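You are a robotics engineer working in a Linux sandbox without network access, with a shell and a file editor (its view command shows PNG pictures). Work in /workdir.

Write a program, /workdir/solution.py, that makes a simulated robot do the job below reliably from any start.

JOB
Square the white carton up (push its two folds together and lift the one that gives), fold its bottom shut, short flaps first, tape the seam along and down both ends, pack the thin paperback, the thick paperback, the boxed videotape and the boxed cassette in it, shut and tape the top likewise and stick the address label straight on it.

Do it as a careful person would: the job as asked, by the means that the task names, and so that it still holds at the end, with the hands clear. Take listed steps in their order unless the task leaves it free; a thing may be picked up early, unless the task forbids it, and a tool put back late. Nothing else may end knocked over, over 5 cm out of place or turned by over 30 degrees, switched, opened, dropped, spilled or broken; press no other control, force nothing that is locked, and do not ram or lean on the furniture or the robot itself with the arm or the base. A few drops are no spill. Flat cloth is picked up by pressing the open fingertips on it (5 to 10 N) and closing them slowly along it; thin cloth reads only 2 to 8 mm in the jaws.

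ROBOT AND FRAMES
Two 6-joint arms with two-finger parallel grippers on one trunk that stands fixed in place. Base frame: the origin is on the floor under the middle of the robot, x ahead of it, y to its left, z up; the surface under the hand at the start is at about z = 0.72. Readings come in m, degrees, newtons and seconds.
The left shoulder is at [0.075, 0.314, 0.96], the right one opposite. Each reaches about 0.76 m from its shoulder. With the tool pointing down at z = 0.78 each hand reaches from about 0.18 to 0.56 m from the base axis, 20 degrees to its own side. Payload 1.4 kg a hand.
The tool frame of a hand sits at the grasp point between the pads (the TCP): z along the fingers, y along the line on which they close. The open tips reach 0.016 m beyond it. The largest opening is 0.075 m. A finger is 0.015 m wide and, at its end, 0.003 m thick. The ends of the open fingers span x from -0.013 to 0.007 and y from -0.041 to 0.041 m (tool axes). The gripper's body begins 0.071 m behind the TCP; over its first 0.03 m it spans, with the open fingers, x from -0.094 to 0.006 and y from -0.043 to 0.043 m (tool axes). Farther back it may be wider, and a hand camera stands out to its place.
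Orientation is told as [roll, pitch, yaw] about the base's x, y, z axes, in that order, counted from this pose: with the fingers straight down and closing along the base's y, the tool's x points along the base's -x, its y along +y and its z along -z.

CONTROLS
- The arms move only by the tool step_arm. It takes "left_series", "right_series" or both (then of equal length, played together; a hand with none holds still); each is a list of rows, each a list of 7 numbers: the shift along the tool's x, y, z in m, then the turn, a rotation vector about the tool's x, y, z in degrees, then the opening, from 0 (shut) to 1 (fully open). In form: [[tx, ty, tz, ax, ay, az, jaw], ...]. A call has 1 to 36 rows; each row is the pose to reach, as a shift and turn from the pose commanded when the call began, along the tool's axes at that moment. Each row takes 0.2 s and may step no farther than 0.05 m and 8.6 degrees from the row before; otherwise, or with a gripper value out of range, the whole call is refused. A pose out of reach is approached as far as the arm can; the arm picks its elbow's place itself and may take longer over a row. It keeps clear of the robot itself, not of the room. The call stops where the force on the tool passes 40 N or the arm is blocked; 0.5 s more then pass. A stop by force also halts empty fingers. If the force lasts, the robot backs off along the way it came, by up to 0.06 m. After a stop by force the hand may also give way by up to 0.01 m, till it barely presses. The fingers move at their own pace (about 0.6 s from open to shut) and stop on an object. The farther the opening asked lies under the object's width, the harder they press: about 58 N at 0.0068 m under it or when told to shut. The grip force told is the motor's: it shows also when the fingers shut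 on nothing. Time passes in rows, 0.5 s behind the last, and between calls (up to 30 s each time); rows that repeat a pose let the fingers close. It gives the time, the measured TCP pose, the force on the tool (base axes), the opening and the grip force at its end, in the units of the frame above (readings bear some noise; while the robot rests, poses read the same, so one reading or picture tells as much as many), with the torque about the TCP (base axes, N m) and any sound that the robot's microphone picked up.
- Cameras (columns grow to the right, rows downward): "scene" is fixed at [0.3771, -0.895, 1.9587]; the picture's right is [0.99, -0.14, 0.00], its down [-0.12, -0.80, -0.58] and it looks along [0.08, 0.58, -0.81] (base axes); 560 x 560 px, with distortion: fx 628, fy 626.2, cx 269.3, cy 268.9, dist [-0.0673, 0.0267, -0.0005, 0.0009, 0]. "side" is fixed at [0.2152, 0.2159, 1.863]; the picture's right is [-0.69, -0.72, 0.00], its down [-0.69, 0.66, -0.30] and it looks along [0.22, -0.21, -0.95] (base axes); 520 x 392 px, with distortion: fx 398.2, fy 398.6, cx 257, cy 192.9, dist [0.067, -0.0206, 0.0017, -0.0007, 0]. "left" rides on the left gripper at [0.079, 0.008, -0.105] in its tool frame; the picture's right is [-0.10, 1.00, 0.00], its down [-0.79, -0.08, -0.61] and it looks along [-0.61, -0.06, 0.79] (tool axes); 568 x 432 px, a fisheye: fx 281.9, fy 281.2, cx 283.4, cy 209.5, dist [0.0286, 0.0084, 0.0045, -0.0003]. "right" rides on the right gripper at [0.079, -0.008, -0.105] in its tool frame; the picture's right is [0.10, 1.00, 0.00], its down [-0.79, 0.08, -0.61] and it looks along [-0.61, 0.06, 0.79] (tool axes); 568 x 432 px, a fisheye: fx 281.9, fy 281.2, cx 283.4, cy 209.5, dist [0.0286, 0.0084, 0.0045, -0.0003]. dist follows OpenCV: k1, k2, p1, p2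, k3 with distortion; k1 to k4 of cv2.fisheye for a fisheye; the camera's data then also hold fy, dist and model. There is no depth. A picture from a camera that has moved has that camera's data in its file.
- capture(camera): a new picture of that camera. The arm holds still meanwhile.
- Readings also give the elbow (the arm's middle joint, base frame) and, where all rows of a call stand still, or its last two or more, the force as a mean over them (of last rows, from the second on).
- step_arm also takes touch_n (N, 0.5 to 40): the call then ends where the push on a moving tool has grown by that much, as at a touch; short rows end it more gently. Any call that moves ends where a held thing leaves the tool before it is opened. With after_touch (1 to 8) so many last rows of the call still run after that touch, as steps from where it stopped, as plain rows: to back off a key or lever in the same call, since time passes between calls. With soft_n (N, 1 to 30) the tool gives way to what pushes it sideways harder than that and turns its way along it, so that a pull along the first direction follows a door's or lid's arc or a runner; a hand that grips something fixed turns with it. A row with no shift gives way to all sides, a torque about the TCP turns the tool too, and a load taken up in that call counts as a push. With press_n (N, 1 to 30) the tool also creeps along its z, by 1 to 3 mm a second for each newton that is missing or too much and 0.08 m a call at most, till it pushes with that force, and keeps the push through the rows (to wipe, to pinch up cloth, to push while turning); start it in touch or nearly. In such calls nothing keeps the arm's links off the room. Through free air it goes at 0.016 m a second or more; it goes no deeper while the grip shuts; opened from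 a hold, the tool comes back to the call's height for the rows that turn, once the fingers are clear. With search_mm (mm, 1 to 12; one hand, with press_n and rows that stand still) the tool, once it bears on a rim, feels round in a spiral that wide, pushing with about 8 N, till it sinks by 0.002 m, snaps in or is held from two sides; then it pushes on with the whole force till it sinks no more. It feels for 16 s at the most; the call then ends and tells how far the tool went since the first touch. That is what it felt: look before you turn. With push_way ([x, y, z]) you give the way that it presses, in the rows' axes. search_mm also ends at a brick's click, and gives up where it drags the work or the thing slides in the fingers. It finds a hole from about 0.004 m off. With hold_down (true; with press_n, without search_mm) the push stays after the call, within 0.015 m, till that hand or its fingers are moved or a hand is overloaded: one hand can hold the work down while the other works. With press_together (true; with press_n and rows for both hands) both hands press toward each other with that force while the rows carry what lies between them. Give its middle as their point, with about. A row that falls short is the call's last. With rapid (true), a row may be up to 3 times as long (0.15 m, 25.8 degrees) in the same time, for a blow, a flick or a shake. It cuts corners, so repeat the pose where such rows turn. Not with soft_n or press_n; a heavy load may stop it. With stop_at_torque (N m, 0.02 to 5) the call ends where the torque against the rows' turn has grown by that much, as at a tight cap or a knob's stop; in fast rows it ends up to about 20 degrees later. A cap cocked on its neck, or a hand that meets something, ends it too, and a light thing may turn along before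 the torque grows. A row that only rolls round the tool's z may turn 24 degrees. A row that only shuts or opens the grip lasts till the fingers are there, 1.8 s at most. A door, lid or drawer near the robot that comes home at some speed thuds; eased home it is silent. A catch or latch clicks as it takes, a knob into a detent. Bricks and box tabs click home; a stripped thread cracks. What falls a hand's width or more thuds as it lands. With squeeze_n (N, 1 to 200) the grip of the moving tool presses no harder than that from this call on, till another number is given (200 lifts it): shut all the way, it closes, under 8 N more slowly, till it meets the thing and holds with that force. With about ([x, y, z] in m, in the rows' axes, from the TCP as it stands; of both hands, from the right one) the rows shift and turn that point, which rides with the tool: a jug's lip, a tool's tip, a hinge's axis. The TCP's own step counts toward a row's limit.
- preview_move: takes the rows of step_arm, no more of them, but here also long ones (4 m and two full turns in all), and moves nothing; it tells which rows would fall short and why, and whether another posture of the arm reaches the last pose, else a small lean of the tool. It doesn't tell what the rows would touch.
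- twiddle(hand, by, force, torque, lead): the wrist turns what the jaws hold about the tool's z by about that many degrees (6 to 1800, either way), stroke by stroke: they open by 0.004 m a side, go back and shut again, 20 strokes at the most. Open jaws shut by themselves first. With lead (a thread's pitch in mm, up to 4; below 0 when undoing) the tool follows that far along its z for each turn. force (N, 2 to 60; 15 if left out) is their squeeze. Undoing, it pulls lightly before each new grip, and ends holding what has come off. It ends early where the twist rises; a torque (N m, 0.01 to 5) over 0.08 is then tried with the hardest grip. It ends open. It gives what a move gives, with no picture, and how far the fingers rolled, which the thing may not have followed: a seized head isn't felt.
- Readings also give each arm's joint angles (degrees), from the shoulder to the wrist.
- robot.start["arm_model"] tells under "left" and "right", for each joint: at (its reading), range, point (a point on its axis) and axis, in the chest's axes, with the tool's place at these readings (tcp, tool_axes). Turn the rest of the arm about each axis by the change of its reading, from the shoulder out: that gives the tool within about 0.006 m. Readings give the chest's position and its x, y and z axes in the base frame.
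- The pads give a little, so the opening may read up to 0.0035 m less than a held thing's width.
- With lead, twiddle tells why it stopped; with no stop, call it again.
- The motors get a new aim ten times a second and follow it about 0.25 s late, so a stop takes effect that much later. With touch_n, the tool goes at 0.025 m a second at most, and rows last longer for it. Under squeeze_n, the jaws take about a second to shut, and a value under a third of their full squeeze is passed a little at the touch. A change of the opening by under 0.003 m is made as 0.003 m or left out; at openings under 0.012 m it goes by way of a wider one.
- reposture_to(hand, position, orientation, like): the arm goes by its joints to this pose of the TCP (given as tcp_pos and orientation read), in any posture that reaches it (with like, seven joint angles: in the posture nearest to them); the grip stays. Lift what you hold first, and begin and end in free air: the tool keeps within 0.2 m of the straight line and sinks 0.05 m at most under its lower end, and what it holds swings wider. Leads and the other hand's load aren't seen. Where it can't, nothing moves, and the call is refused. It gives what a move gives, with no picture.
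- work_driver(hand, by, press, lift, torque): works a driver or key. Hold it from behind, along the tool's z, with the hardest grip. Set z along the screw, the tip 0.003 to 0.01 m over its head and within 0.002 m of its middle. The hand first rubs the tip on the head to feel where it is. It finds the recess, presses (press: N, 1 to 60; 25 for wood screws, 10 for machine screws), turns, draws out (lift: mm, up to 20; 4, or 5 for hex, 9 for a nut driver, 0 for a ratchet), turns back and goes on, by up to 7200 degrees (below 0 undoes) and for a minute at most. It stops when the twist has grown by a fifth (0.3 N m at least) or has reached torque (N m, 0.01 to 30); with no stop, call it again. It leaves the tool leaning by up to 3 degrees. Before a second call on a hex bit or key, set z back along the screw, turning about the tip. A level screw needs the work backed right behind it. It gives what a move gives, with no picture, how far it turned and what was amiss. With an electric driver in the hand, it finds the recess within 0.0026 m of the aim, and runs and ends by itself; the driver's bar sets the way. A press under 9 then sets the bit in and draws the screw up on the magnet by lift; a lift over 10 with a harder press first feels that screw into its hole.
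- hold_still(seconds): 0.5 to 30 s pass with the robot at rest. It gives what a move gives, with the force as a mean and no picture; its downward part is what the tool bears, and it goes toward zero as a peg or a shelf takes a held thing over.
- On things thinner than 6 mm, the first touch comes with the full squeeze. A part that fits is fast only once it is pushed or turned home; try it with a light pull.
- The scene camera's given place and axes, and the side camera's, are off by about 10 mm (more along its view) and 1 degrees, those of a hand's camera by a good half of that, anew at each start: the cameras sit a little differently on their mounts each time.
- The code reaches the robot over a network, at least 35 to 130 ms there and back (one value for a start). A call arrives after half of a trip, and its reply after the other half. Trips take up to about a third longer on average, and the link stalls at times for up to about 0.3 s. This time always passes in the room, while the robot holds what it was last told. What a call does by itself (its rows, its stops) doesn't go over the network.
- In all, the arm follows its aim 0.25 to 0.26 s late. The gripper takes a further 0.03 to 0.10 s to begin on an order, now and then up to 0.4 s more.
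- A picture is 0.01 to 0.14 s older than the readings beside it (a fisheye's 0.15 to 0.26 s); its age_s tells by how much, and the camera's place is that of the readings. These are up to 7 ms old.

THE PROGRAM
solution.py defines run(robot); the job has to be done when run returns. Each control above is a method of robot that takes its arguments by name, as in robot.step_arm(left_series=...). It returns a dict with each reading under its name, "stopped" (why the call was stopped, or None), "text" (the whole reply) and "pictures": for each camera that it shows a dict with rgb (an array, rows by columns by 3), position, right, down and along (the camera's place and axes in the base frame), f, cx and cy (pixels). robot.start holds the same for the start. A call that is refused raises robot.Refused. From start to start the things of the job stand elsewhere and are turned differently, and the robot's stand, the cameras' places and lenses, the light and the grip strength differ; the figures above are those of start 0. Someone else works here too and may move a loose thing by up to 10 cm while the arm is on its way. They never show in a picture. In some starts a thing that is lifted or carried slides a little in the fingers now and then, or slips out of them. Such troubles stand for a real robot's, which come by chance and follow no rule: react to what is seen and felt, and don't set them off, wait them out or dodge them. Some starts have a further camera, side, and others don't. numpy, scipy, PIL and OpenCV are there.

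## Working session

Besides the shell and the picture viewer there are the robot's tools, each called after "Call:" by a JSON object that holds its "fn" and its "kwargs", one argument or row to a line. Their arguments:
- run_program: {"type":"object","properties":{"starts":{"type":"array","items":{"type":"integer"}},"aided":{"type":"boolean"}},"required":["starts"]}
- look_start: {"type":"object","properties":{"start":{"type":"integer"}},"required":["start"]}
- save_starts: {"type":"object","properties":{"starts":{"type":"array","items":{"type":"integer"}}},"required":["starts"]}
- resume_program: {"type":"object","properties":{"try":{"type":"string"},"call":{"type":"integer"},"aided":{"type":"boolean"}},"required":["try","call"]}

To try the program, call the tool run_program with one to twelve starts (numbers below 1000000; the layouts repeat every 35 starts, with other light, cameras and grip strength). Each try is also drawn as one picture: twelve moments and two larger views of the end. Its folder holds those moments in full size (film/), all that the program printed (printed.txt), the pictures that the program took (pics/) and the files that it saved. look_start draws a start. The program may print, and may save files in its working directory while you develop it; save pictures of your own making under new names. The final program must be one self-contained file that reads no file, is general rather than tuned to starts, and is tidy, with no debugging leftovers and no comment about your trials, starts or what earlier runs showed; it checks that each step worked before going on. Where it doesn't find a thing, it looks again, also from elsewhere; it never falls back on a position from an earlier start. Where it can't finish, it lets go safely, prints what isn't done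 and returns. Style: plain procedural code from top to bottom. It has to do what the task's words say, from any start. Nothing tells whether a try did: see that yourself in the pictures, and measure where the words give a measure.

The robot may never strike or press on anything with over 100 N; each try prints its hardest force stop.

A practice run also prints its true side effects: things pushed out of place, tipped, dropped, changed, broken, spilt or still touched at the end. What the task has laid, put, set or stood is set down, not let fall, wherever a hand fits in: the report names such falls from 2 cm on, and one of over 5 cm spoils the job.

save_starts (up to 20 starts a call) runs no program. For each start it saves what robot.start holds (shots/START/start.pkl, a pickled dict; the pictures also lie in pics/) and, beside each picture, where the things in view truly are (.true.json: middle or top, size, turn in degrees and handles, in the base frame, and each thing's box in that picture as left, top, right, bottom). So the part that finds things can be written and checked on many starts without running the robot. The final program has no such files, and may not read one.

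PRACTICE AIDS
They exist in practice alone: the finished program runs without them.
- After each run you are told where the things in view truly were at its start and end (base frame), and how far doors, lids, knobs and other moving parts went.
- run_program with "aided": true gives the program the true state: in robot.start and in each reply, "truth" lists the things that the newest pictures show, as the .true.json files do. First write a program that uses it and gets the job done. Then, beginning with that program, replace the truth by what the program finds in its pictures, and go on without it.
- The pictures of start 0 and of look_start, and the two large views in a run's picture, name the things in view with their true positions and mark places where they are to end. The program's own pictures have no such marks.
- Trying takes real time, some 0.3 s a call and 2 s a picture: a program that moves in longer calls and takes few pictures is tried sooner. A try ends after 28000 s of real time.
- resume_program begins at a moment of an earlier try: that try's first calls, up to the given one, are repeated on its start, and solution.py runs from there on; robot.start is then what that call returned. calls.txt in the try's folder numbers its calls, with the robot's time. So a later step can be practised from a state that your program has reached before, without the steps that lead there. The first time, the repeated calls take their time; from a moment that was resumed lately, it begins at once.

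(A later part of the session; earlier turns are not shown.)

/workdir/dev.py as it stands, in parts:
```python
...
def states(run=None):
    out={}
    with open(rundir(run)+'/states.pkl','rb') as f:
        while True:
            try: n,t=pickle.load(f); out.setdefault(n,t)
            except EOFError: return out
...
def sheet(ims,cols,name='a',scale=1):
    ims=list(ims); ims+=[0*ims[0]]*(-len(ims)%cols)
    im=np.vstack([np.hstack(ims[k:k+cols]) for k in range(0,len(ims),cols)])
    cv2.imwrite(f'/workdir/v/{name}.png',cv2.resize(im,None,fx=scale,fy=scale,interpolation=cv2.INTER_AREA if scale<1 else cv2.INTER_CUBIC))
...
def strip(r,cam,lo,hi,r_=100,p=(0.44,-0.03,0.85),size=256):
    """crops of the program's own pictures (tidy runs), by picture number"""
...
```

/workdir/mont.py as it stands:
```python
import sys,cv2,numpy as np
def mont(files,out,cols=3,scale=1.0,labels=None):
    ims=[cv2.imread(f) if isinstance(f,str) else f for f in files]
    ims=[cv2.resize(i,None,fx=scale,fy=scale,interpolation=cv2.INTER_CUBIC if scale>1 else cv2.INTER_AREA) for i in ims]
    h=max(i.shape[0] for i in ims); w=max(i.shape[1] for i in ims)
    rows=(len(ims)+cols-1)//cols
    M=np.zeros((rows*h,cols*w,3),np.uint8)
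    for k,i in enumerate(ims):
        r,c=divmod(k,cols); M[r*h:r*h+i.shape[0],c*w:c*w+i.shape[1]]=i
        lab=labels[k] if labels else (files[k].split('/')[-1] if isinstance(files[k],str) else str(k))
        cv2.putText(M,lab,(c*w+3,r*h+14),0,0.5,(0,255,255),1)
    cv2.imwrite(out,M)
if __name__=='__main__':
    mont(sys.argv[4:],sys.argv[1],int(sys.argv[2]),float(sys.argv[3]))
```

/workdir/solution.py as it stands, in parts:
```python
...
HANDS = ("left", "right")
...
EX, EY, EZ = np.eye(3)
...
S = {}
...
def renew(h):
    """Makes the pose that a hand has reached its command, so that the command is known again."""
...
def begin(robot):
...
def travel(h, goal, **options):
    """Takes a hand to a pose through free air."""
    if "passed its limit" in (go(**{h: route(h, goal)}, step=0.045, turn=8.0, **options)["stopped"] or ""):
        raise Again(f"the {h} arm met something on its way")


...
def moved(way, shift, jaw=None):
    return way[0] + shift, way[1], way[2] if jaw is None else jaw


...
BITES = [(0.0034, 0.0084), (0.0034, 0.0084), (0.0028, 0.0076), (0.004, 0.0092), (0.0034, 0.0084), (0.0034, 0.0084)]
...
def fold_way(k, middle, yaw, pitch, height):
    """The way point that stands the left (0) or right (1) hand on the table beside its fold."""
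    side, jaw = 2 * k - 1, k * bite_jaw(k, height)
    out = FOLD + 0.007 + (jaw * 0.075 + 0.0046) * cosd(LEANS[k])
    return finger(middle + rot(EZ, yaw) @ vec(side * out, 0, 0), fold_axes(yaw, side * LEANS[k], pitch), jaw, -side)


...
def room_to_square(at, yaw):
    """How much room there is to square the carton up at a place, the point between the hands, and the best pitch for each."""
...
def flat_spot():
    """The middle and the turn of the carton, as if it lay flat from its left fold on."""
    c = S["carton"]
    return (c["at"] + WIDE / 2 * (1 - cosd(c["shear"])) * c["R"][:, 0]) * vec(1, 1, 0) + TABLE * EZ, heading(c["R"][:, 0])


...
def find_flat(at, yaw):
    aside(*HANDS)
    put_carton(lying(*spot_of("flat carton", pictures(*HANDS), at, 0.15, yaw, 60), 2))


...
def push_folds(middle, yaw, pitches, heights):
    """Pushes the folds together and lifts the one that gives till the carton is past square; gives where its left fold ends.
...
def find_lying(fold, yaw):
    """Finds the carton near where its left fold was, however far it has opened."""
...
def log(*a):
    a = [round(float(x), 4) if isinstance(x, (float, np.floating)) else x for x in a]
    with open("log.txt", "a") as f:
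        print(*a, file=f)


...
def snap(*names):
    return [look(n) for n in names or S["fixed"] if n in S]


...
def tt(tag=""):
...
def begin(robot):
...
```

View /workdir/v/a.png

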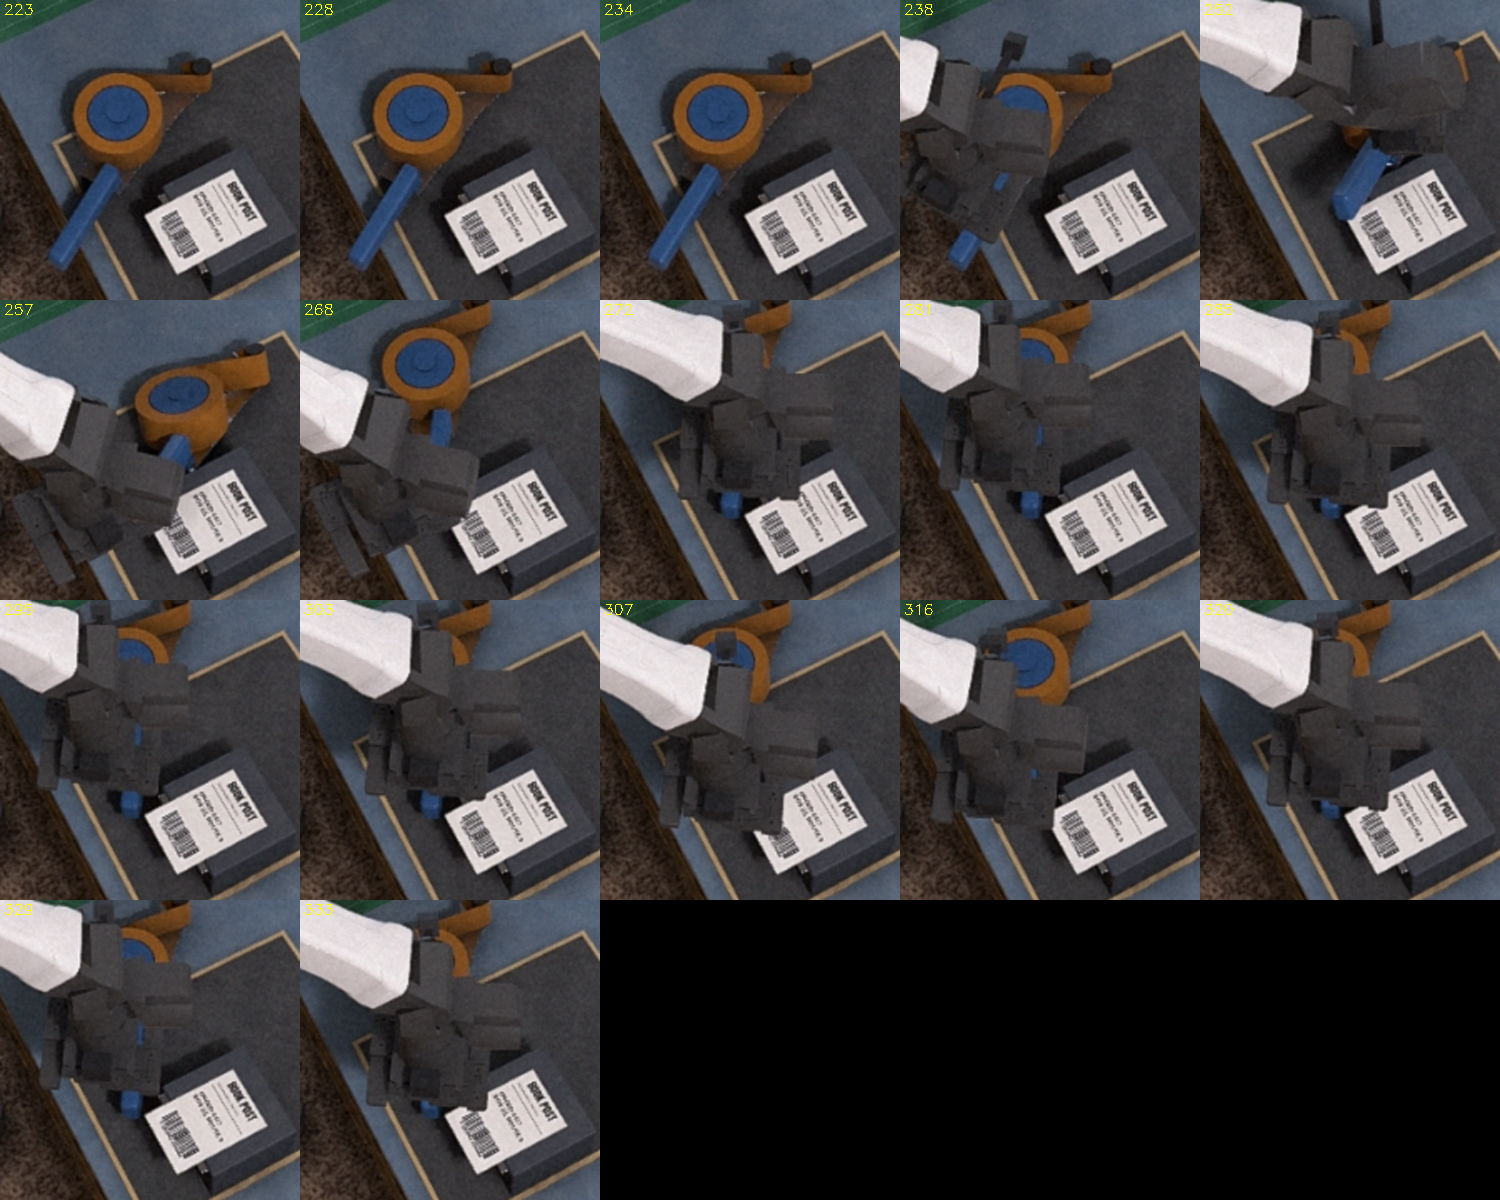

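```bash
cd /workdir && cat src/things.py src/see.py; cat src/main.py
```

```text
# ---------------------------------------------------------------- the things on the table

BOARD = [(0.728, "warm", 1.0, oblong(0, 0, 0.34, 0.27)), (0.728, "warm", -1.0, oblong(0, 0, 0.326, 0.256))]
PLATE = [(RACK_FLOOR, "warm", 1.5, oblong(0, 0, 0.2, 0.205))]
RACK = PLATE + [spine(name, item["slot"]) for name, item in ITEMS.items()]
HANDLE = 0.757


def standing(spot, parts):
    """Boxes (x, y, length, width, top) that stand on the table round a spot (place, turn)."""
    R = rot(EZ, spot[1])
    return [box(spot[0] + R @ vec(x, y, (top - TABLE) / 2), (length, width, top - TABLE), R) for x, y, length, width, top in parts]


def put(name, spot):
    """Notes where a thing stands, and the room that it takes."""
    S[name] = spot[:2]
    if name in ITEMS:
        length, width, height = ITEMS[name]["size"]
        parts = [(0, 0, length, width, RACK_FLOOR + height)]
    else:
        parts = {"gun": [(0, 0, 0.124, 0.025, 0.77), (0.06, 0, 0.025, 0.07, 0.786), (0.129, 0.027, 0.106, 0.06, 0.786),
                         (0.129, 0.027, 0.06, 0.106, 0.786), (0.205, -0.018, 0.085, 0.06, 0.786)],
                 "label": [(0.026, 0, 0.12, 0.118, 0.803)], "board": [(0, 0, 0.34, 0.27, 0.728)],
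                 "rack": [(0, 0, 0.205, 0.2, 0.75)]}[name]
    S["room"][name] = standing(spot, parts)
    if name == "label":
        S["room"][name].append(box(spot[0] + 0.082 * EZ, (0.114, 0.076, 0.004), rot(EZ, spot[1])))


def beside(spot, x, y, z=0.0):
    return spot[0] + rot(EZ, spot[1]) @ vec(x, y, z)


def put_carton(c):
    S["carton"], S["room"]["carton"] = c, panels(c)


def table_limits(cams):
    """Notes the table's near edge, and walls off what stands behind the bare table."""
    xs, ys = np.arange(0.15, 0.95, 0.01), np.arange(-0.4, 0.41, 0.05)
    points = xs[:, None, None] * EX + ys[:, None] * EY + TABLE * EZ
    votes = np.zeros(points.shape[:2], np.float32)
    for cam in cams:
        if cam["name"] in HANDS:
            red, seen = sample(cam, cv2.blur(paint(cam, "red"), (3, 3)), project(cam, points))
            votes += seen & (red - S[cam["name"]]["cast"] @ vec(1, -1, 0) < -0.13)
    covered = np.abs((points - S["carton"]["at"]) @ S["carton"]["R"])
    bare = (votes >= 2) | ((covered[..., 0] < 0.19) & (covered[..., 2] < 0.14))
    bare = bare & np.roll(bare, 1, 0)
    far = np.where(bare.any(0), xs[::-1][bare[::-1].argmax(0)], 0.6)
    S["room"]["far"] = [box((x + 0.105, y, TABLE + 0.17), (0.2, 0.05, 0.34)) for x, y in zip(far, ys) if x < 0.85]
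    near = np.sort(np.where((votes >= 2).any(0), xs[(votes >= 2).argmax(0)], 1.0))
    S["edge"] = np.median(near[near < near[2] + 0.045])


def colour_casts(cams):
    """Takes each camera's idea of white from the flat carton."""
    c = S["carton"]
    points = c["at"] + np.stack(np.meshgrid(np.linspace(-0.15, 0.15, 8), [0.005], np.linspace(-0.1, 0.1, 8)), -1)[0] @ c["R"].T
    for name in {cam["name"] for cam in cams}:
        samples = [sample(cam, cam["rgb"], project(cam, points)) for cam in cams if cam["name"] == name]
        colours = np.log(np.vstack([values[seen] for values, seen in samples] + [[(200, 200, 200)]]) + 8.0)
        S[name]["cast"] = np.clip(np.median(colours - colours.mean(1, keepdims=True), 0), -0.12, 0.12)


def viewpoint(h, target, sideways=0, least=0.3):
    """A way point from which a hand's camera sees a target clear of the fingers."""
    azimuth = heading(target - S[h]["shoulder"]) + sideways
    best = (-1, None)
    for far in least + np.arange(0, 0.21, 0.04):
        for tilt in range(-20, 46, 5):
            R = rot(EZ, azimuth) @ rot(EY, -tilt) @ DOWN
            way = (target - R @ (far * unit((-0.35, 0, 0.94)) + S[h]["mount"][0]), R, 1.0)
            merit = min(ease(h, [way]), 0.03) - 0.01 * far - 1e-5 * tilt
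            best = max(best, (merit, way), key=lambda b: b[0])
    return best[1]


def view(h, target, sideways=0, least=0.3):
    travel(h, viewpoint(h, target, sideways, least), rest=1)
    return look(h)


def aside(*hands):
    """Takes hands to their own sides, from where their cameras see the middle of the table."""
    for h in hands:
        side = (1, -1)[h == "right"]
        travel(h, (vec(0.3, side * 0.2, 1.0), rot(EZ, -40 * side) @ rot(EY, -30) @ DOWN, S[h]["jaw"]))
        if S[h]["unsure"]:
            renew(h)


def pictures(*hands):
    """New pictures of the fixed cameras and of these hands' cameras."""
    return [look(name) for name in S["fixed"] + list(hands)]


SHAPES = {"flat carton": (FLAT, 0.07), "gun": (GUN, 0.045), "label": (LABEL, 0.25), "board": (BOARD, 0.045), "rack": (RACK, 0.11)}


def spot_of(name, cams, centre, reach, yaw=0, turn=180, hands=HANDS):
    """Where a thing is; if it doesn't stand out in the pictures, the hands look for it from other sides."""
    shapes, enough = SHAPES[name]
    for h, sideways in [(h, sideways) for sideways in (0, 30, -30) for h in hands] + [(None, 0)]:
        at, found, contrast = find(cams, shapes, centre, reach, yaw, turn)
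        log("   find", name, at[:2].round(3), round(found, 1), round(contrast, 2))
        if contrast > enough * (1 if h else 0.7):
            return at, wrapped(found)
        if h:
            cams, reach = cams + [view(h, vec(*centre[:2], TABLE), sideways)], max(reach, 0.15)
    raise Trouble(f"the {name} is not found")


def has_moved(name, spot, cams, better=1.25):
    """Whether a thing stands out much better somewhere else than where it was."""
    here = contrast_at(cams, SHAPES[name][0], spot[0], 0.008, spot[1] + vec(-3, 0, 3), 0.004)[2]
    return contrast_at(cams, SHAPES[name][0], spot[0], 0.12, spot[1] + np.arange(-30, 31, 3), 0.004)[2] > better * here


def put_rack(spot):
    """Notes where the rack stands with the items that are still in it, and how it looks with them."""
    put("rack", spot)
    for name in S.setdefault("racked", list(ITEMS)):
        put(name, (beside(spot, 0, ITEMS[name]["slot"]), spot[1]))
    SHAPES["rack"] = PLATE + [spine(name, ITEMS[name]["slot"]) for name in S["racked"]], 0.05 + 0.025 * len(S["racked"])


def find_things():
    for _ in range(2):
        cams = survey()
        if calibrate(cams):
            break
    put_carton(lying(*spot_of("flat carton", cams, (0.5, 0.05), 0.3), 2))
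    colour_casts(cams)
    table_limits(cams)
    put("board", spot_of("board", cams, (0.47, -0.36), 0.2, 0, 45, ["right"]))
    put("gun", spot_of("gun", cams, S["board"][0], 0.2, hands=["right"]))
    put("label", spot_of("label", cams, S["board"][0], 0.2, S["board"][1], 90, ["right"]))
    put_rack(spot_of("rack", cams, (0.5, 0.35), 0.28, hands=["left"]))


# ---------------------------------------------------------------- finding flat shapes

def paint(cam, kind):
    """How pale, light, blue, warm or red the pixels of a picture are."""
    if kind not in cam:
        r, g, b = np.log(cam["rgb"].astype(np.float32) + 8).transpose(2, 0, 1)
        cam.update(pale=np.minimum(r, np.minimum(g, b)), light=(r + g) / 2, blue=b - (r + g) / 2, warm=r - b, red=r - g)
    return cam[kind]


def from_above(cams, kind, points):
    """The pictures laid over each other at a table of points; nearer cameras count more."""
    total, weights = 0.0, 1e-9
    for cam in cams:
        values, seen = sample(cam, paint(cam, kind), project(cam, points))
        weight = seen / ((points - cam["at"]) ** 2).sum(2) ** 1.5
        total, weights = total + values * weight, weights + weight
    return (total / weights).astype(np.float32), np.float32(weights > 1e-6)


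def oblong(x, y, length, width):
    return vec(x, y) + vec([1, 1], [-1, 1], [-1, -1], [1, -1]) * vec(length, width) / 2


def disc(x, y, radius):
    return np.array([(x + radius * cosd(a), y + radius * sind(a)) for a in range(0, 360, 15)])


def contrast_at(cams, shapes, centre, reach, yaws, pixel):
    """The place and turn at which shapes (height, paint, weight, outline) stand out most, and how much."""
    n, k = round(reach / pixel), round(max(np.linalg.norm(s[3], axis=1).max() for s in shapes) / pixel) + 6
    steps = np.arange(-n - k, n + k + 1) * pixel
    score = np.zeros((len(yaws), 2 * n + 1, 2 * n + 1))
    for z, kind, weight, outline in shapes:
        values, seen = from_above(cams, kind, vec(*centre[:2], z) + steps[:, None, None] * EX + steps[:, None] * EY)
        around = cv2.GaussianBlur(values, (0, 0), 2) / np.maximum(cv2.GaussianBlur(seen, (0, 0), 2), 1e-3)
        detail = np.clip((values - around) * seen, -0.2, 0.2)
        for i, yaw in enumerate(yaws):
            corners = (outline @ rot(EZ, yaw)[:2, :2].T / pixel + k + 0.375)[:, ::-1]
            mask = cv2.fillConvexPoly(np.zeros((8 * k + 4, 8 * k + 4), np.uint8), np.int32(np.round(corners * 64)), 1, shift=4)
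            mask = cv2.resize(np.float32(mask), (2 * k + 1, 2 * k + 1), interpolation=cv2.INTER_AREA)
            edge = mask - cv2.GaussianBlur(mask, (0, 0), 2)
            score[i] += weight * cv2.matchTemplate(detail, edge / (edge * edge).sum(), cv2.TM_CCORR)
    i, x, y = np.unravel_index(score.argmax(), score.shape)
    return vec(centre[0] + (x - n) * pixel, centre[1] + (y - n) * pixel, TABLE), float(yaws[i]), float(score.max())


def find(cams, shapes, centre, reach, yaw=0, turn=180):
    """Searches coarsely and then finely; gives the place on the table, the turn and the contrast."""
    at, yaw, _ = contrast_at(cams, shapes, centre, reach, yaw + np.arange(-turn, turn + 1, 3), 0.004)
    at, yaw, _ = contrast_at(cams, shapes, at, 0.008, yaw + np.arange(-3, 3.1, 0.75), 0.002)
    return contrast_at(cams, shapes, at, 0.003, yaw + np.arange(-1, 1.1, 0.25), 0.001)


FLAT = [(0.73, "pale", 1.0, oblong(0, 0, 0.374, 0.276))] + [(0.73, "pale", -0.15, oblong(-0.035, y, 0.006, 0.07)) for y in (-0.1, 0.1)]
GUN = [(0.782, "warm", 0.3, disc(0.129, 0.027, 0.053)), (0.784, "blue", 0.3, disc(0.129, 0.027, 0.036)),
       (0.765, "blue", 1.0, oblong(0, 0, 0.122, 0.026))]
LABEL = [(0.803, "pale", 1.0, oblong(0, 0, 0.114, 0.076))]
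ITEMS = {"thin paperback": dict(size=(0.176, 0.02, 0.108), slot=-0.084, paint=("pale", -1.0), weight=2.0, depth=0.022, lane=(-0.02, -0.03, 0.008, -0.002, 0)),
         "thick paperback": dict(size=(0.178, 0.03, 0.11), slot=-0.028, paint=("blue", 1.0), weight=3.0, depth=0.022, lane=(0.012, -0.03, 0.008, -0.002, 0)),
         "boxed videotape": dict(size=(0.19, 0.027, 0.105), slot=0.031, paint=("pale", 0.7), weight=2.5, depth=0.022, lane=(0.018, -0.008, 0.008, -0.002, 0)),
         "boxed cassette": dict(size=(0.109, 0.017, 0.07), slot=0.084, paint=("red", 1.0), weight=0.8, depth=0.015, lane=(0.04, 0.051, 0.045, 0.012, 12))}
RACK_FLOOR = 0.728


def spine(name, y=0.0):
    item = ITEMS[name]
    return (RACK_FLOOR + item["size"][2], *item["paint"], oblong(0, y, *item["size"][:2]))


def lettering(cam, name, pose, reach=0):
    """The fine detail on an item's spine and so many millimetres round it, and where that is in view."""
    size = ITEMS[name]["size"]
    xs, ys = (np.arange(-n, n + 1) / 1000 for n in (int(500 * s) - 1 + reach for s in size[:2]))
    points = pose[0] + (xs[:, None, None] * EX + ys[:, None] * EY + size[2] / 2 * EZ) @ pose[1].T
    values, seen = sample(cam, paint(cam, "light"), project(cam, points))
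    seen = cv2.erode(np.float32(seen), np.ones((3, 3)))
    fine, broad = (cv2.GaussianBlur(values * seen, (0, 0), 1, sigmaY=s) / np.maximum(cv2.GaussianBlur(seen, (0, 0), 1, sigmaY=s), 1e-3) for s in (0.8, 4))
    return np.clip(fine - broad, -0.2, 0.2) * seen, seen


def recognise(cam, name, known, poses, reach):
    """The pose, shifted by up to reach millimetres, at which an item's spine looks most like its known lettering; and how much."""
    best = (poses[0], 0.0)
    for at, R in poses:
        detail, seen = lettering(cam, name, (at, R), reach)
        product, here, there = (cv2.matchTemplate(a, b, cv2.TM_CCORR) for a, b in (
            (detail, known[0]), (detail ** 2, known[1]), (seen, known[0] ** 2)))
        likeness = product / np.sqrt(np.maximum(here, 0.5) * np.maximum(there, 0.3 * (known[0] ** 2).sum()))
        i, j = np.unravel_index(likeness.argmax(), likeness.shape)
        best = max(best, ((at + R @ vec(i - reach, j - reach, 0) / 1000, R), float(likeness[i, j])), key=lambda b: b[1])
    return best


# ---------------------------------------------------------------- the job

def shut_and_tape(end, depth):
    return [(f"crease the near {end} flap", crease_near_flap), (f"fold the short {end} flaps", lambda: fold_three_flaps(depth)),
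            (f"fold the long {end} flaps", crease_last_flap), (f"tape the {end}", tape_seam)]


STEPS = [("find the things", find_things), ("square the carton up", square_up), ("stand the carton bottom up", stand_up),
         *shut_and_tape("bottom", 0.024), ("lay the carton down", lay_down), ("stand the carton on its bottom", stand_up),
         *[(f"pack the {name}", pack_next) for name in ITEMS], *shut_and_tape("top", 0.012),
         ("put the tape gun back", return_gun), ("stick the label on", stick_label)]


def attempt(step):
    """Does a step, and begins it anew as long as that may help."""
    for tries_left in (3, 2, 1, 0):
        try:
            return step()
        except Again as why:
            log("   AGAIN", why)
            if not tries_left:
                raise
            withdraw()


def give_up():
    """Sets down what the hands hold, and takes them clear."""
    for step in (withdraw, return_item, lambda: "gun's place" in S and return_gun(), lambda: aside(*HANDS)):
        try:
            step()
        except (Trouble, S["robot"].Refused) as why:
            print(f"While letting go: {why}.")


def run(robot):
    begin(robot)
    for k, (name, step) in enumerate(STEPS):
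        if skip(k): continue
        try:
            attempt(step)
        except (Trouble, robot.Refused) as why:
            log("   TROUBLE", why)
            print(f"Stopped: {why}. Not done: {', '.join(name for name, _ in STEPS[k:])}.")
            return give_up()
        passed(k, name)
    print("The carton is packed, taped and labelled.")
```

```bash
cd /workdir && python3 - <<'E'
L=[l.split() for l in open('runs/122_start132/calls.txt') if l[0].isdigit()]
out='';prev=0
for n,t,_,k in L:
    t=float(t)
    out+= 'c' if k=='capture' else f' [{n}]' * (out[-1:]=='c') + f' {t-prev:.1f}'
    prev=t
print(out)
E
cat src/move.py; cat mk.sh
```

```text
cc [3] 4.4cc [6] 4.4cc [9] 3.2cc [12] 5.6cc [15] 3.2cc [18] 3.2cc [21] 5.6cc [24] 3.3cc [27] 4.4cc [30] 23.5 4.9cccc [36] 1.8 2.5 1.2 1.2 1.4 3.2 3.2cccc [47] 9.7 2.7cccc [53] 1.7 0.8 0.7 0.8 0.8 0.7 0.8 0.9 0.8 0.8 0.8 0.8 0.8 0.7 0.8 0.8 0.8 0.8 0.8 0.8 0.7 0.8 0.8 0.7 0.8 0.8 0.7 0.8 1.2 1.1 3.0 2.1 1.4 4.2 2.8cccc [92] 5.1 0.7cccc [98] 7.6 3.6cccc [104] 2.0 1.9 1.2 1.2 1.6 3.2 3.2cccc [115] 7.5 3.8cccc [121] 2.0 1.7 1.2 1.0 1.6 3.1 3.2cccc [132] 7.3 3.4cccc [138] 1.9 1.4 0.9 1.0 1.6 3.2 3.6cccc [149] 8.9 2.8cccc [155] 1.8 0.8 0.8 0.8 0.7 0.8 0.8 0.7 0.8 0.8 0.8 0.7 0.8 0.8 0.8 0.7 0.8 0.8 0.8 0.7 0.8 0.8 0.7 0.8 0.8 0.7 1.4 4.2 2.8cccc [188] 5.1 0.8cccc [194] 7.6 3.6cccc [200] 1.9 1.4 1.0 1.0 1.3 3.4 3.4cccc [211] 7.9 3.6cccc [217] 2.0 1.4 1.1 1.0 1.6 3.0 3.4cccc [228] 8.2 3.4cccc [234] 2.0 1.4 0.9 1.0 1.6 3.0 3.4cccc [245] 8.1 3.6cccc [251] 2.2 1.4 1.1 1.0 1.6 3.0 3.6cccc [262] 8.3 3.5cccc [268] 2.0 1.4 0.9 1.2 1.4 3.2 3.4cccc [279] 8.4 3.7cccc [285] 1.9 1.9 1.3 1.0 1.6 3.2 3.2cccc [296] 5.2 2.7cccc [302] 1.7 1.0 0.8 0.8 0.7 0.8 0.8 0.8 0.7 0.8 0.8 0.7 0.8 0.8 0.8 0.7 0.8 0.9 0.8 0.7 0.8 0.8 0.7 0.8 0.8 1.0 0.7 0.8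 0.8 0.8 0.7 1.0 0.8 0.8 1.3 4.2 2.6cccc [343] 5.2 0.8cccc [349] 7.8 3.4cccc [355] 1.9 1.2 0.9 1.0 1.6 3.2 3.4cccc [366] 5.3 2.8cccc [372] 1.7 0.8 0.8 0.7 0.8 0.8 0.8 0.8 0.8 0.7 0.8 0.8 0.7 1.0 0.8 0.8 0.8 0.7 0.8 0.8 0.8 0.8 0.8 0.8 0.7 0.8 0.8 0.8 0.7 0.8 0.8 0.8 0.8 1.5 4.2 2.8cccc [412] 5.5 0.8cccc [418] 7.7 3.4cccc [424] 1.9 1.2 1.0 1.0 1.3 3.4 3.4cccc [435] 5.2 2.6cccc [441] 1.7 0.9 0.8 0.8 0.7 0.8 0.8 0.8 0.7 0.9 0.8 0.7 0.9 0.8 0.7 0.8 0.8 0.8 0.7 0.8 0.8 0.7 0.8 0.9 0.8 0.7 0.8 0.8 0.8 0.8 0.8 0.8 0.7 0.8 1.4 4.2 2.7cccc [482] 5.1 0.8cccc [488] 5.1 2.6cccc [494] 1.7 0.8 0.8 0.7 0.8 0.8 0.7 0.8 0.8 0.8 0.7 0.9 0.8 0.7 0.8 0.8 0.8 0.7 1.0 0.8 1.4 4.2 2.6cccc [521] 5.1 0.8cccc [527] 1.5 2.2 0.8 2.2 1.2 1.1


# ---------------------------------------------------------------- moving

def note(r):
    """Keeps a reply, and where the hands truly are."""
    S["last"], S["heard"] = r, S.get("heard", "") + r["text"].partition("heard:")[2]
    for h in HANDS:
        m = S[h]
        m["read"] = np.array(r[h + "_joint angles"])[JOINTS]
        m["width"], m["force"] = r[h + "_width"], np.array(r[h + "_wrist_force"])
        m["lag"] = m.get("sent", m["read"]) - m["read"]
        place(h)
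    return r


def place(h):
    m = S[h]
    m["q"] = m["read"] + m["offset"] + droop(h, m["read"]) - FLEX / SOFT * m["lag"]
    m["p"], m["R"] = forward(h, m["q"])[:2]


def stay(h):
    """Follows the robot when it makes the pose that it has reached its command."""
    m = S[h]
    m["sent"] = m["read"]
    m["aim"] = forward(h, m["read"] + m["offset"] + droop(h, m["read"]))[:2]


def renew(h):
    """Makes the pose that a hand has reached its command, so that the command is known again."""
    r = S["last"]
    try:
        r = S["robot"].reposture_to(hand=h, position=r[h + "_tcp_pos"], orientation=r[h + "_orientation"], like=r[h + "_joint angles"])
    except S["robot"].Refused:
        return
    stay(h)
    note(r)
    S[h]["unsure"] = False


def begin(robot):
    S["robot"] = robot
    S["room"] = {"table": [box((0.6, 0, TABLE - 0.05), (0.75, 2, 0.1))], "trunk": [box((-0.035, 0, 0.665), (0.41, 0.92, 0.41))]}
    S["fixed"] = [name for name in robot.start["pictures"] if name not in HANDS]
    S.update({name: {} for name in S["fixed"]})
    load_arms(robot.start)
    note(robot.start)
    for h in HANDS:
        stay(h)
        S[h].update(jaw=min(1.0, S[h]["width"] / 0.075), load=[], weight=None, unsure=False)


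def blend(a, b, t):
    return a[0] + t * (b[0] - a[0]), a[1] @ Rotation.from_rotvec(t * Rotation.from_matrix(a[1].T @ b[1]).as_rotvec()).as_matrix()


def within_reach(h, p, R, margin=4.0):
    """The axes R, rolled and pitched as little as needed for the arm to reach p."""
    q, room = solve(h, p, R)
    if room >= margin:
        return R
    low, high = S[h]["range"][5] + S[h]["offset"][5]
    q[5] = np.clip(q[5], low + margin, high - margin)
    R = forward(h, q)[1]
    pitches = np.arange(-70, 71)
    across = unit(np.cross(EZ, p - S[h]["shoulder"]))
    choices = Rotation.from_rotvec(np.radians(pitches)[:, None] * across).as_matrix() @ R
    return choices[np.argmax(np.minimum(solve(h, p, choices)[1], margin) - 0.1 * np.abs(pitches))]


def play(tracks, **options):
    """Runs rows of true (position, axes, jaw) for one or both hands."""
    for k in range(0, len(next(iter(tracks.values()))), 36):
        series, before = {}, {h: dict(S[h]) for h in tracks}
        for h, track in tracks.items():
            m = S[h]
            p0, R0 = forward(h, m["sent"])[:2]
            series[h + "_series"] = []
            for p, R, m["jaw"] in track[k:k + 36]:
                q = solve(h, p, R)[0]
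                m["sent"], m["aim"] = q - m["offset"] - droop(h, q), (p, R)
                if m["weight"]:
                    m["sent"] = m["sent"] + give(h, q, m["weight"][0] * EZ, p + R @ m["weight"][1])
                p, R = forward(h, m["sent"])[:2]
                series[h + "_series"].append(np.r_[R0.T @ (p - p0), rotvec(R0.T @ R), m["jaw"]].tolist())
        try:
            r = S["robot"].step_arm(**series, **options)
        except S["robot"].Refused:
            for h in tracks:
                S[h].update(before[h])
            raise Again("a pose is beyond an arm")
        if not r["stopped"] and "out of reach" in r["text"]:
            r["stopped"] = "out of reach"
        for h in (HANDS if "passed its limit" in r["stopped"] else tracks) if r["stopped"] else ():
            S[h]["read"] = np.array(r[h + "_joint angles"])[JOINTS]
            stay(h)
        note(r)
        for h in HANDS:
            S[h]["unsure"] |= bool(r["stopped"]) and "passed its limit" not in r["stopped"]
            if S[h]["load"] and (S[h]["width"] < 0.008 or f"({h} hand): the held thing left" in (r["stopped"] or "")):
                S[h].update(load=[], weight=None)
                raise Dropped(f"the {h} hand lost what it held")
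        if r["stopped"]:
            done = k + int(re.search(r"row (\d+)|$", r["stopped"])[1] or 36)
            if "left the tool" in r["stopped"] and done < len(track):
                return go(**{h: track[done:] for h, track in tracks.items()}, **options)
            break
    return r


def rows(ways, step, turn):
    """Cuts lists of way points, one list for each hand, into rows that are short enough."""
    now = {h: (*S[h]["aim"], S[h]["jaw"]) for h in ways}
    tracks = {h: [] for h in ways}
    for k in range(max(len(w) for w in ways.values())):
        to = {}
        for h, w in ways.items():
            given = (tuple(w[k]) + (None, None))[:3] if k < len(w) else (None, None, None)
            to[h] = tuple(old if new is None else new for old, new in zip(now[h], given))
        n = max(max(1, math.ceil(np.linalg.norm(to[h][0] - now[h][0]) / step - 1e-6),
                    math.ceil(np.linalg.norm(rotvec(now[h][1].T @ to[h][1])) / turn - 1e-6)) for h in ways)
        for h in ways:
            tracks[h] += [(*blend(now[h], to[h], (i + 1) / n), to[h][2]) for i in range(n)]
        now = to
    return tracks


def go(left=None, right=None, step=0.03, turn=7.0, rest=0, **options):
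    """Moves through lists of way points (position, axes, jaw); None keeps a part as it is."""
    ways = {h: w if isinstance(w, list) else [w] for h, w in (("left", left), ("right", right)) if w is not None}
    tracks = {h: [(p, within_reach(h, p, R), jaw) for p, R, jaw in track] for h, track in rows(ways, step, turn).items()}
    return play({h: track + track[-1:] * rest for h, track in rows(tracks, 0.047, 8.1).items()}, **options)


def other(h):
    return HANDS[1 - HANDS.index(h)]


def obstacles(*without):
    return [b for name, boxes in S["room"].items() if name not in without for b in boxes]


def route(h, goal, margin=0.025):
    """Way points to a pose along straight lines of the joints, with a detour where something is in the way."""
    jaw, boxes = max(S[h]["jaw"], goal[2]), obstacles()
    fellow = arm_balls(other(h), *S[other(h)]["aim"], S[other(h)]["jaw"])[::2]

    def clearance(q):
        balls = arm_balls(h, *forward(h, q)[:2], jaw, q)
        return min(gap(balls, boxes), between(balls[::2], fellow) - 0.02)

    def joints(p, R, up=0.0, back=0.0):
        p = p + up * EZ + back * unit((S[h]["shoulder"] - p) * vec(1, 1, 0))
        low, high = S[h]["range"].T + S[h]["offset"]
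        return np.clip(solve(h, p, within_reach(h, p, R, 8))[0], low + 5, high - 5)

    a, b = S[h]["aim"], (goal[0], within_reach(h, *goal[:2]))
    qa, qb = solve(h, *a)[0], solve(h, *b)[0]
    ca, cb = min(margin, clearance(qa)), min(margin, clearance(qb))
    detours = [[]]
    for up, back in ((0.04, 0), (0.08, 0), (0.08, 0.06), (0.13, 0.03), (0.13, 0.1), (0.2, 0.06), (0.2, 0.14), (0.27, 0.1)):
        ua, ub = joints(*a, up, back * 0.5), joints(*b, up, back * 0.5)
        detours += [[ub], [ua], [ua, ub], [ua, joints(*blend(a, b, 0.5), up * 1.3, back), ub]]
    best = (-1.0, None)
    for via in detours:
        stops = [qa] + via + [qb]
        path = np.vstack([np.linspace(p, q, 2 + int(np.abs(q - p).max() / 5))[1:] for p, q in zip(stops, stops[1:])])
        worst = 0.0
        for i in np.random.default_rng(0).permutation(len(path)):
            need = min(margin, ca + 0.0006 * np.abs(path[i] - qa).max(), cb + 0.0006 * np.abs(path[i] - qb).max())
            worst = min(worst, clearance(path[i]) - need)
            if worst < best[0]:
                break
        if worst > best[0]:
            best = (worst, path)
        if worst > -0.002:
            break
    return [forward(h, q)[:2] + (goal[2],) for q in best[1][:-1]] + [b + (goal[2],)]


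def travel(h, goal, **options):
    """Takes a hand to a pose through free air."""
    if "passed its limit" in (go(**{h: route(h, goal)}, step=0.045, turn=8.0, **options)["stopped"] or ""):
        raise Again(f"the {h} arm met something on its way")


def finger(p, R, jaw, side=0):
    """The way point that puts the outer corner of one finger's end (side 1 or -1), or the point between both, at p."""
    return np.asarray(p) - R @ vec(0.001, side * (jaw * 0.0375 + 0.0023), 0.016), R, jaw


def finger_now(h, side=0):
    return S[h]["p"] + S[h]["R"] @ vec(0.001, side * (S[h]["width"] / 2 + 0.0023), 0.016)


def moved(way, shift, jaw=None):
    return way[0] + shift, way[1], way[2] if jaw is None else jaw


def ease(h, ways, *without):
    """How well a hand can take way points: the least of its room in the joints (3 mm a degree) and its gap to things."""
    least, boxes = 1.0, obstacles(*without)
    for p, R, jaw in ways:
        q, room = solve(h, p, R)
        if room < 0:
            return room / 1000
        least = min(least, room / 300, gap(arm_balls(h, p, R, jaw, q), boxes))
    return least


def leaning(h, way, force, at=None):
    """The way point to command so that the hand stays at `way` while it pushes with `force` at the point `at`."""
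    p, R = way[:2]
    q = solve(h, p, within_reach(h, p, R))[0]
    p0, R0 = forward(h, q)[:2]
    p1, R1 = forward(h, q + give(h, q, force, p + R @ FINGER_END if at is None else at))[:2]
    return (p + p1 - p0, R1 @ R0.T @ R) + tuple(way[2:])


def settle(most=0.025, times=2, **ways):
    """Commands beyond way points by what the soft arms lack, till the fingertips are there; after overshooting, by less."""
    lacked, gain = dict.fromkeys(ways, np.zeros(3)), dict.fromkeys(ways, 0.9)
    for _ in range(times):
        moves = {}
        for h, (p, R, jaw) in ways.items():
            lack = p + R @ FINGER_END - S[h]["p"] - S[h]["R"] @ FINGER_END
            gain[h] *= 0.5 if lack @ lacked[h] < -0.4 * lacked[h] @ lacked[h] else 1
            beyond, lacked[h] = S[h]["aim"][0] + gain[h] * lack - p, lack
            if np.linalg.norm(lack) > 0.0025:
                moves[h] = (p + beyond * min(1.0, most / np.linalg.norm(beyond)), S[h]["aim"][1], jaw)
        if not moves or S["last"]["stopped"]:
            return
        go(**moves, step=0.003)


def reach_to(h, way, times=3, step=0.015):
    """Goes to a way point from near by, commanding beyond it by what the hand lacks."""
    m = S[h]
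    lack = m["aim"][0] - m["p"] + (m["aim"][1] - m["R"]) @ FINGER_END
    go(**{h: moved(way, lack * vec(0.8, 0.8, 0))}, step=step, rest=1)
    settle(times=times, **{h: way})


def let_go(h, jaw, *shifts):
    """Opens a hand where it is, and draws it away."""
    S[h].update(load=[], weight=None)
    p, R = S[h]["aim"]
    go(**{h: [(p, R)] + [(p, R, jaw)] * 3 + [(p + shift,) for shift in shifts]}, step=0.02)


def withdraw():
    """Lets the hands go slack and lifts them off whatever they touch."""
    for h in HANDS:
        go(**{h: (S[h]["p"], S[h]["R"])}, step=0.02)
        if not S[h]["load"]:
            let_go(h, min(1.0, S[h]["width"] / 0.075 + 0.25), 0.03 * (EZ - S[h]["R"][:, 2]))


def search(merit, starts, spread, tries=120):
    """The numbers near one of the starts that have the most merit, and that merit."""
    dice = np.random.default_rng(1)
    best = sorted(((merit(vec(*x)), vec(*x)) for x in starts), key=lambda b: -b[0])[:3]
    for k in range(tries):
        i = k % len(best) if k < 0.6 * tries else int(np.argmax([b[0] for b in best]))
        x = best[i][1] + dice.normal(size=len(spread)) * spread * (1.1 - k / tries) * (dice.random(len(spread)) < 0.7)
        best[i] = max(best[i], (merit(x), x), key=lambda b: b[0])
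    return max(best, key=lambda b: b[0])[::-1]
#!/bin/bash
# usage: [RES="run:call run:call"] mk.sh exp/file.py   (sources listed in src/ORDER)
f=$1; shift
cat $(sed 's#.*#src/&.py#' src/ORDER) src/dbg.py > solution.py
if [ -n "$RES" ]; then python3 - >> solution.py <<P
import pickle,glob,base64,zlib
out=[]
for item in "$RES".split():
    run,call=item.split(':')
    d=(glob.glob('runs/'+run) or glob.glob('runs/'+run+'_*'))[0]; best=None
    with open(d+'/states.pkl','rb') as f:
        while True:
            try: n,st=pickle.load(f)
            except EOFError: break
            if n==int(call) and not best: best=(n,st)
    assert best, item
    out.append(best)
print('_RESUME = "%s"'%base64.b64encode(zlib.compress(pickle.dumps(out))).decode())
P
fi
cat $f >> solution.py
python3 -c "import ast;ast.parse(open('solution.py').read())"
```

```bash
cd /workdir && cat > exp/res132.py <<'E'

def run(robot):
    begin(robot)
    for h in HANDS:
        S[h]["jaw"] = min(1.0, S[h]["width"] / 0.075)
        renew(h)
    tt("start")
    find_flat(*flat_spot())
    tt("found")
    for k, bite in enumerate(BITES[:2]):
        at, yaw = flat_spot()
        room, middle, pitches = room_to_square(at, yaw)
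        log("   room", room, at, yaw, middle - at, pitches)
        for k, h in enumerate(HANDS):
            travel(h, moved(fold_way(k, middle, yaw, pitches[k], bite[k]), 0.05 * EZ))
        snap("scene", "side", "left", "right")
        a = push_folds(middle, yaw, pitches, bite)
        snap("scene", "side", "left", "right")
        find_lying(a + at - middle, yaw)
        if S["carton"]["shear"] > 10: break
E
RES="123_start132:233" ./mk.sh exp/res132.py; grep -n "def close_in" -A3 solution.py | head; python3 - <<'E'
exec(open('/workdir/dev.py').read())
st=states('123_start132'); S.update(st[233]); 
for n in ('rack','board','gun','label','edge'): print(n,S[n])
for b in S['room']['far']: print(b[0][:2], end=' ')
E
```

```text
1150:def close_in(R, d, width):
1151-    """Steers the left fingertips along just over the table till the carton is between both hands, and tells whether it is."""
1152-    aim = finger_now("left", -1) + 0.0026 * EZ
1153-    level = aim[2]
rack (array([0.41, 0.36, 0.72]), -1.0)
board (array([ 0.53 , -0.345,  0.72 ]), 10.5)
gun (array([ 0.428, -0.314,  0.72 ]), 13.5)
label (array([ 0.48 , -0.424,  0.72 ]), 10.25)
edge 0.31000000000000016
[ 0.855 -0.4  ] [ 0.915 -0.35 ] [ 0.895 -0.05 ] [ 0.905 -0.   ] [0.915 0.05 ] [0.925 0.1  ] [0.935 0.15 ] [0.945 0.2  ] 
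```

Call:
{"fn": "resume_program", "kwargs": {
  "try": "122_start132",
  "call": 148,
  "aided": true
}}

```text
start 132: the program ran to its end; ended at 287 s after 61 calls; force stops 0; side effects: none; picture: runs/124_start132/film.png
truly, at the start (base frame, m): white carton middle [0.446, 0.068, 0.722], turned -84.0 degrees; thin paperback middle [0.417, 0.274, 0.782], turned 88.0 degrees; white carton inside top [0.389, 0.062, 0.798], turned -84.0 degrees; thick paperback middle [0.418, 0.33, 0.783], turned 88.0 degrees; boxed videotape middle [0.42, 0.39, 0.78], turned 88.0 degrees; boxed cassette middle [0.422, 0.443, 0.763], turned 88.0 degrees; address label middle [0.485, -0.428, 0.803], turned -80.0 degrees; white carton back bottom flap middle [0.36, -0.091, 0.731], turned to 0.0 degrees (shut 90.0, open 0.0); white carton left bottom flap middle [0.346, 0.093, 0.728], turned to 0.0 degrees (shut 90.0, open 0.0); white carton front bottom flap middle [0.345, 0.058, 0.722], turned to 0.0 degrees (shut 90.0, open 0.0); order rack middle [0.419, 0.358, 0.735], turned 88.0 degrees; white carton left wall middle [0.443, 0.103, 0.728], turned to 2.0 degrees (shut 90.0, open 0.0); white carton back wall middle [0.461, -0.081, 0.731], turned to 178.0 degrees (shut 90.0, open 0.0); white carton left top flap middle [0.54, 0.112, 0.728], turned to 0.0 degrees (shut 90.0, open 0.0); white carton front top flap middle [0.547, 0.078, 0.722], turned to 0.0 degrees (shut 90.0, open 0.0); white carton back top flap middle [0.562, -0.072, 0.731], turned to 0.0 degrees (shut 90.0, open 0.0)
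truly, at the end (base frame, m): white carton middle [0.46, -0.03, 0.722], turned -108.0 degrees; thin paperback middle [0.408, 0.275, 0.782], turned 82.0 degrees; thick paperback middle [0.418, 0.33, 0.783], turned 80.0 degrees; boxed videotape middle [0.42, 0.39, 0.78], turned 80.0 degrees; boxed cassette middle [0.422, 0.443, 0.763], turned 80.0 degrees; address label middle [0.485, -0.428, 0.803], turned -80.0 degrees; white carton right bottom flap middle [0.335, -0.105, 0.799], turned to 0.1 degrees (shut 90.0, open 0.0); white carton back bottom flap middle [0.365, 0.005, 0.875], turned to 0.0 degrees (shut 90.0, open 0.0); white carton left bottom flap middle [0.402, 0.108, 0.799], turned to -0.0 degrees (shut 90.0, open 0.0); white carton right wall middle [0.427, -0.134, 0.799], turned to 91.7 degrees (shut 90.0, open 0.0); white carton back wall middle [0.462, -0.025, 0.875], turned to 88.3 degrees (shut 90.0, open 0.0); white carton right top flap middle [0.52, -0.164, 0.799], turned to -0.0 degrees (shut 90.0, open 0.0); white carton left wall middle [0.495, 0.079, 0.799], turned to 91.7 degrees (shut 90.0, open 0.0); white carton back top flap middle [0.559, -0.056, 0.875], turned to 0.1 degrees (shut 90.0, open 0.0); order rack middle [0.419, 0.358, 0.735], turned 88.0 degrees; white carton front bottom flap middle [0.364, 0.001, 0.722], turned to 0.2 degrees (shut 90.0, open 0.0)
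truly, parts that move: white carton back bottom flap turns from 90 (shut) to 0 (open) degrees: 0 at the start, 0 to 0 on the way, 0 at the end; white carton left bottom flap turns from 90 (shut) to 0 (open) degrees: 0 at the start, 0 to 0 on the way, -0 at the end; white carton front bottom flap turns from 90 (shut) to 0 (open) degrees: 0 at the start, 0 to 0.2 on the way, 0.2 at the end; white carton left wall turns from 90 (shut) to 0 (open) degrees: 2 at the start, 2 to 135 on the way, 91.7 at the end; white carton back wall turns from 90 (shut) to 0 (open) degrees: 178 at the start, 45 to 178 on the way, 88.3 at the end; white carton left top flap turns from 90 (shut) to 0 (open) degrees: 0 at the start, 0 to 0 on the way, 0 at the end; white carton front top flap turns from 90 (shut) to 0 (open) degrees: 0 at the start, 0 to 0.2 on the way, 0.2 at the end; white carton back top flap turns from 90 (shut) to 0 (open) degrees: 0 at the start, 0 to 0.1 on the way, 0.1 at the end
```

```bash
cd /workdir && cat runs/124_start132/log.txt | cut -c1-200; rm -f v/a.png; python3 - <<'E'
exec(open('dev.py').read())
ims=strip('122_start132','scene',0,999,70,(0.48,0.2,0.76),250)
print(len(ims))
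sheet(ims[8:][:30],6)
E
```

```text
   T start t=217.6: C[0.501, 0.107, 0.722] yaw -106.0 tilt 0; bb=0 bf=0.2 bl=-0 br=0.1 wb=178 wl=2 wr=2
   find flat carton [0.471 0.04 ] -105.4 0.21
   T found t=219.2: bb=0 bf=0.2 bl=-0 br=0.1 tr=-0 wb=178 wl=2 wr=2
   room -0.0067 [0.4712 0.0404 0.72  ] -105.3552 [0. 0. 0.] (0, 16)
   landed -0.3 2.7 7.4 11.2 (0, 16)
      in [ -0.1   0.    0.4 387.3] [2. 2.]
      in [  0.5  -0.3  -2.4 385. ] [-3.  1.]
      in [ -0.2   1.4  -1.9 384.3] [-4. -2.]
      in [ -0.4   2.7  -2.6 384.1] [-2. -3.]
      in [  0.6   4.6   1.8 384.8] [-3. -2.]
      in [ -1.5   3.3  -1.  382.7] [-3. -3.]
      in [ -0.2   4.    1.1 381. ] [-4. -4.]
      in [  0.1   3.3  -0.9 379. ] [-3. -3.]
      in [ -0.4   3.9  -1.6 375.6] [-3. -2.]
      in [ -0.3   5.    0.6 375.6] [-3. -4.]
      in [  0.5   4.6   0.9 373.3] [-3. -2.]
      in [  0.7   4.    0.4 370.6] [-3. -2.]
      in [ -0.4   3.7   0.7 366.6] [-3. -2.]
      in [  1.8   3.3   0.2 365.7] [-4. -2.]
      in [  5.3   3.1   0.4 366.2] [-4. -1.]
      in [  7.8   2.8   0.3 365.7] [-6.  1.]
      in [ 10.3   2.6  -0.1 365.3] [-6.  1.]
   planted [-0.9  2.4  0.4] [11.3  1.1 10.8] 0.3667
   bitten [-3.8  4.6  0.5] [6.5 9.9 6.2] 0.3696
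   T 40 t=255.7: bb=0 bf=0.2 bl=0 br=0.1 tb=0.1 tl=0 tr=-0 wb=137.7 wl=42.3 wr=42.3
   span 0.3482 [-2.9  5.2  1.1]
   square [ -6.2 -15.6  12.1] [ 1.9  2.  -1.1] 0.2306
   T 92 t=258.4: bb=0 bf=0.2 bl=0 br=0.1 tb=0.1 tl=0 tr=-0 wb=72.8 wl=107.2 wr=107.2
   pressed 0.0 [ 0.8 -0.1  7. ]
   over 138 [-4.4 -7.3 19.9]
   T over t=264.9: bb=0 bf=0.2 bl=-0 br=0.1 tb=0.1 tf=0.2 tr=-0 wb=45 wl=135 wr=135
   fit [ 0.4544 -0.0236  0.7998] -107.771 91.756 0.8954
   T after t=286.3: C[0.46, -0.03, 0.722] yaw -108.0 tilt 0; bb=0 bf=0.2 bl=-0 br=0.1 tb=0.1 tr=-0 wb=88.3 wl=91.7 wr=91.7
44
```

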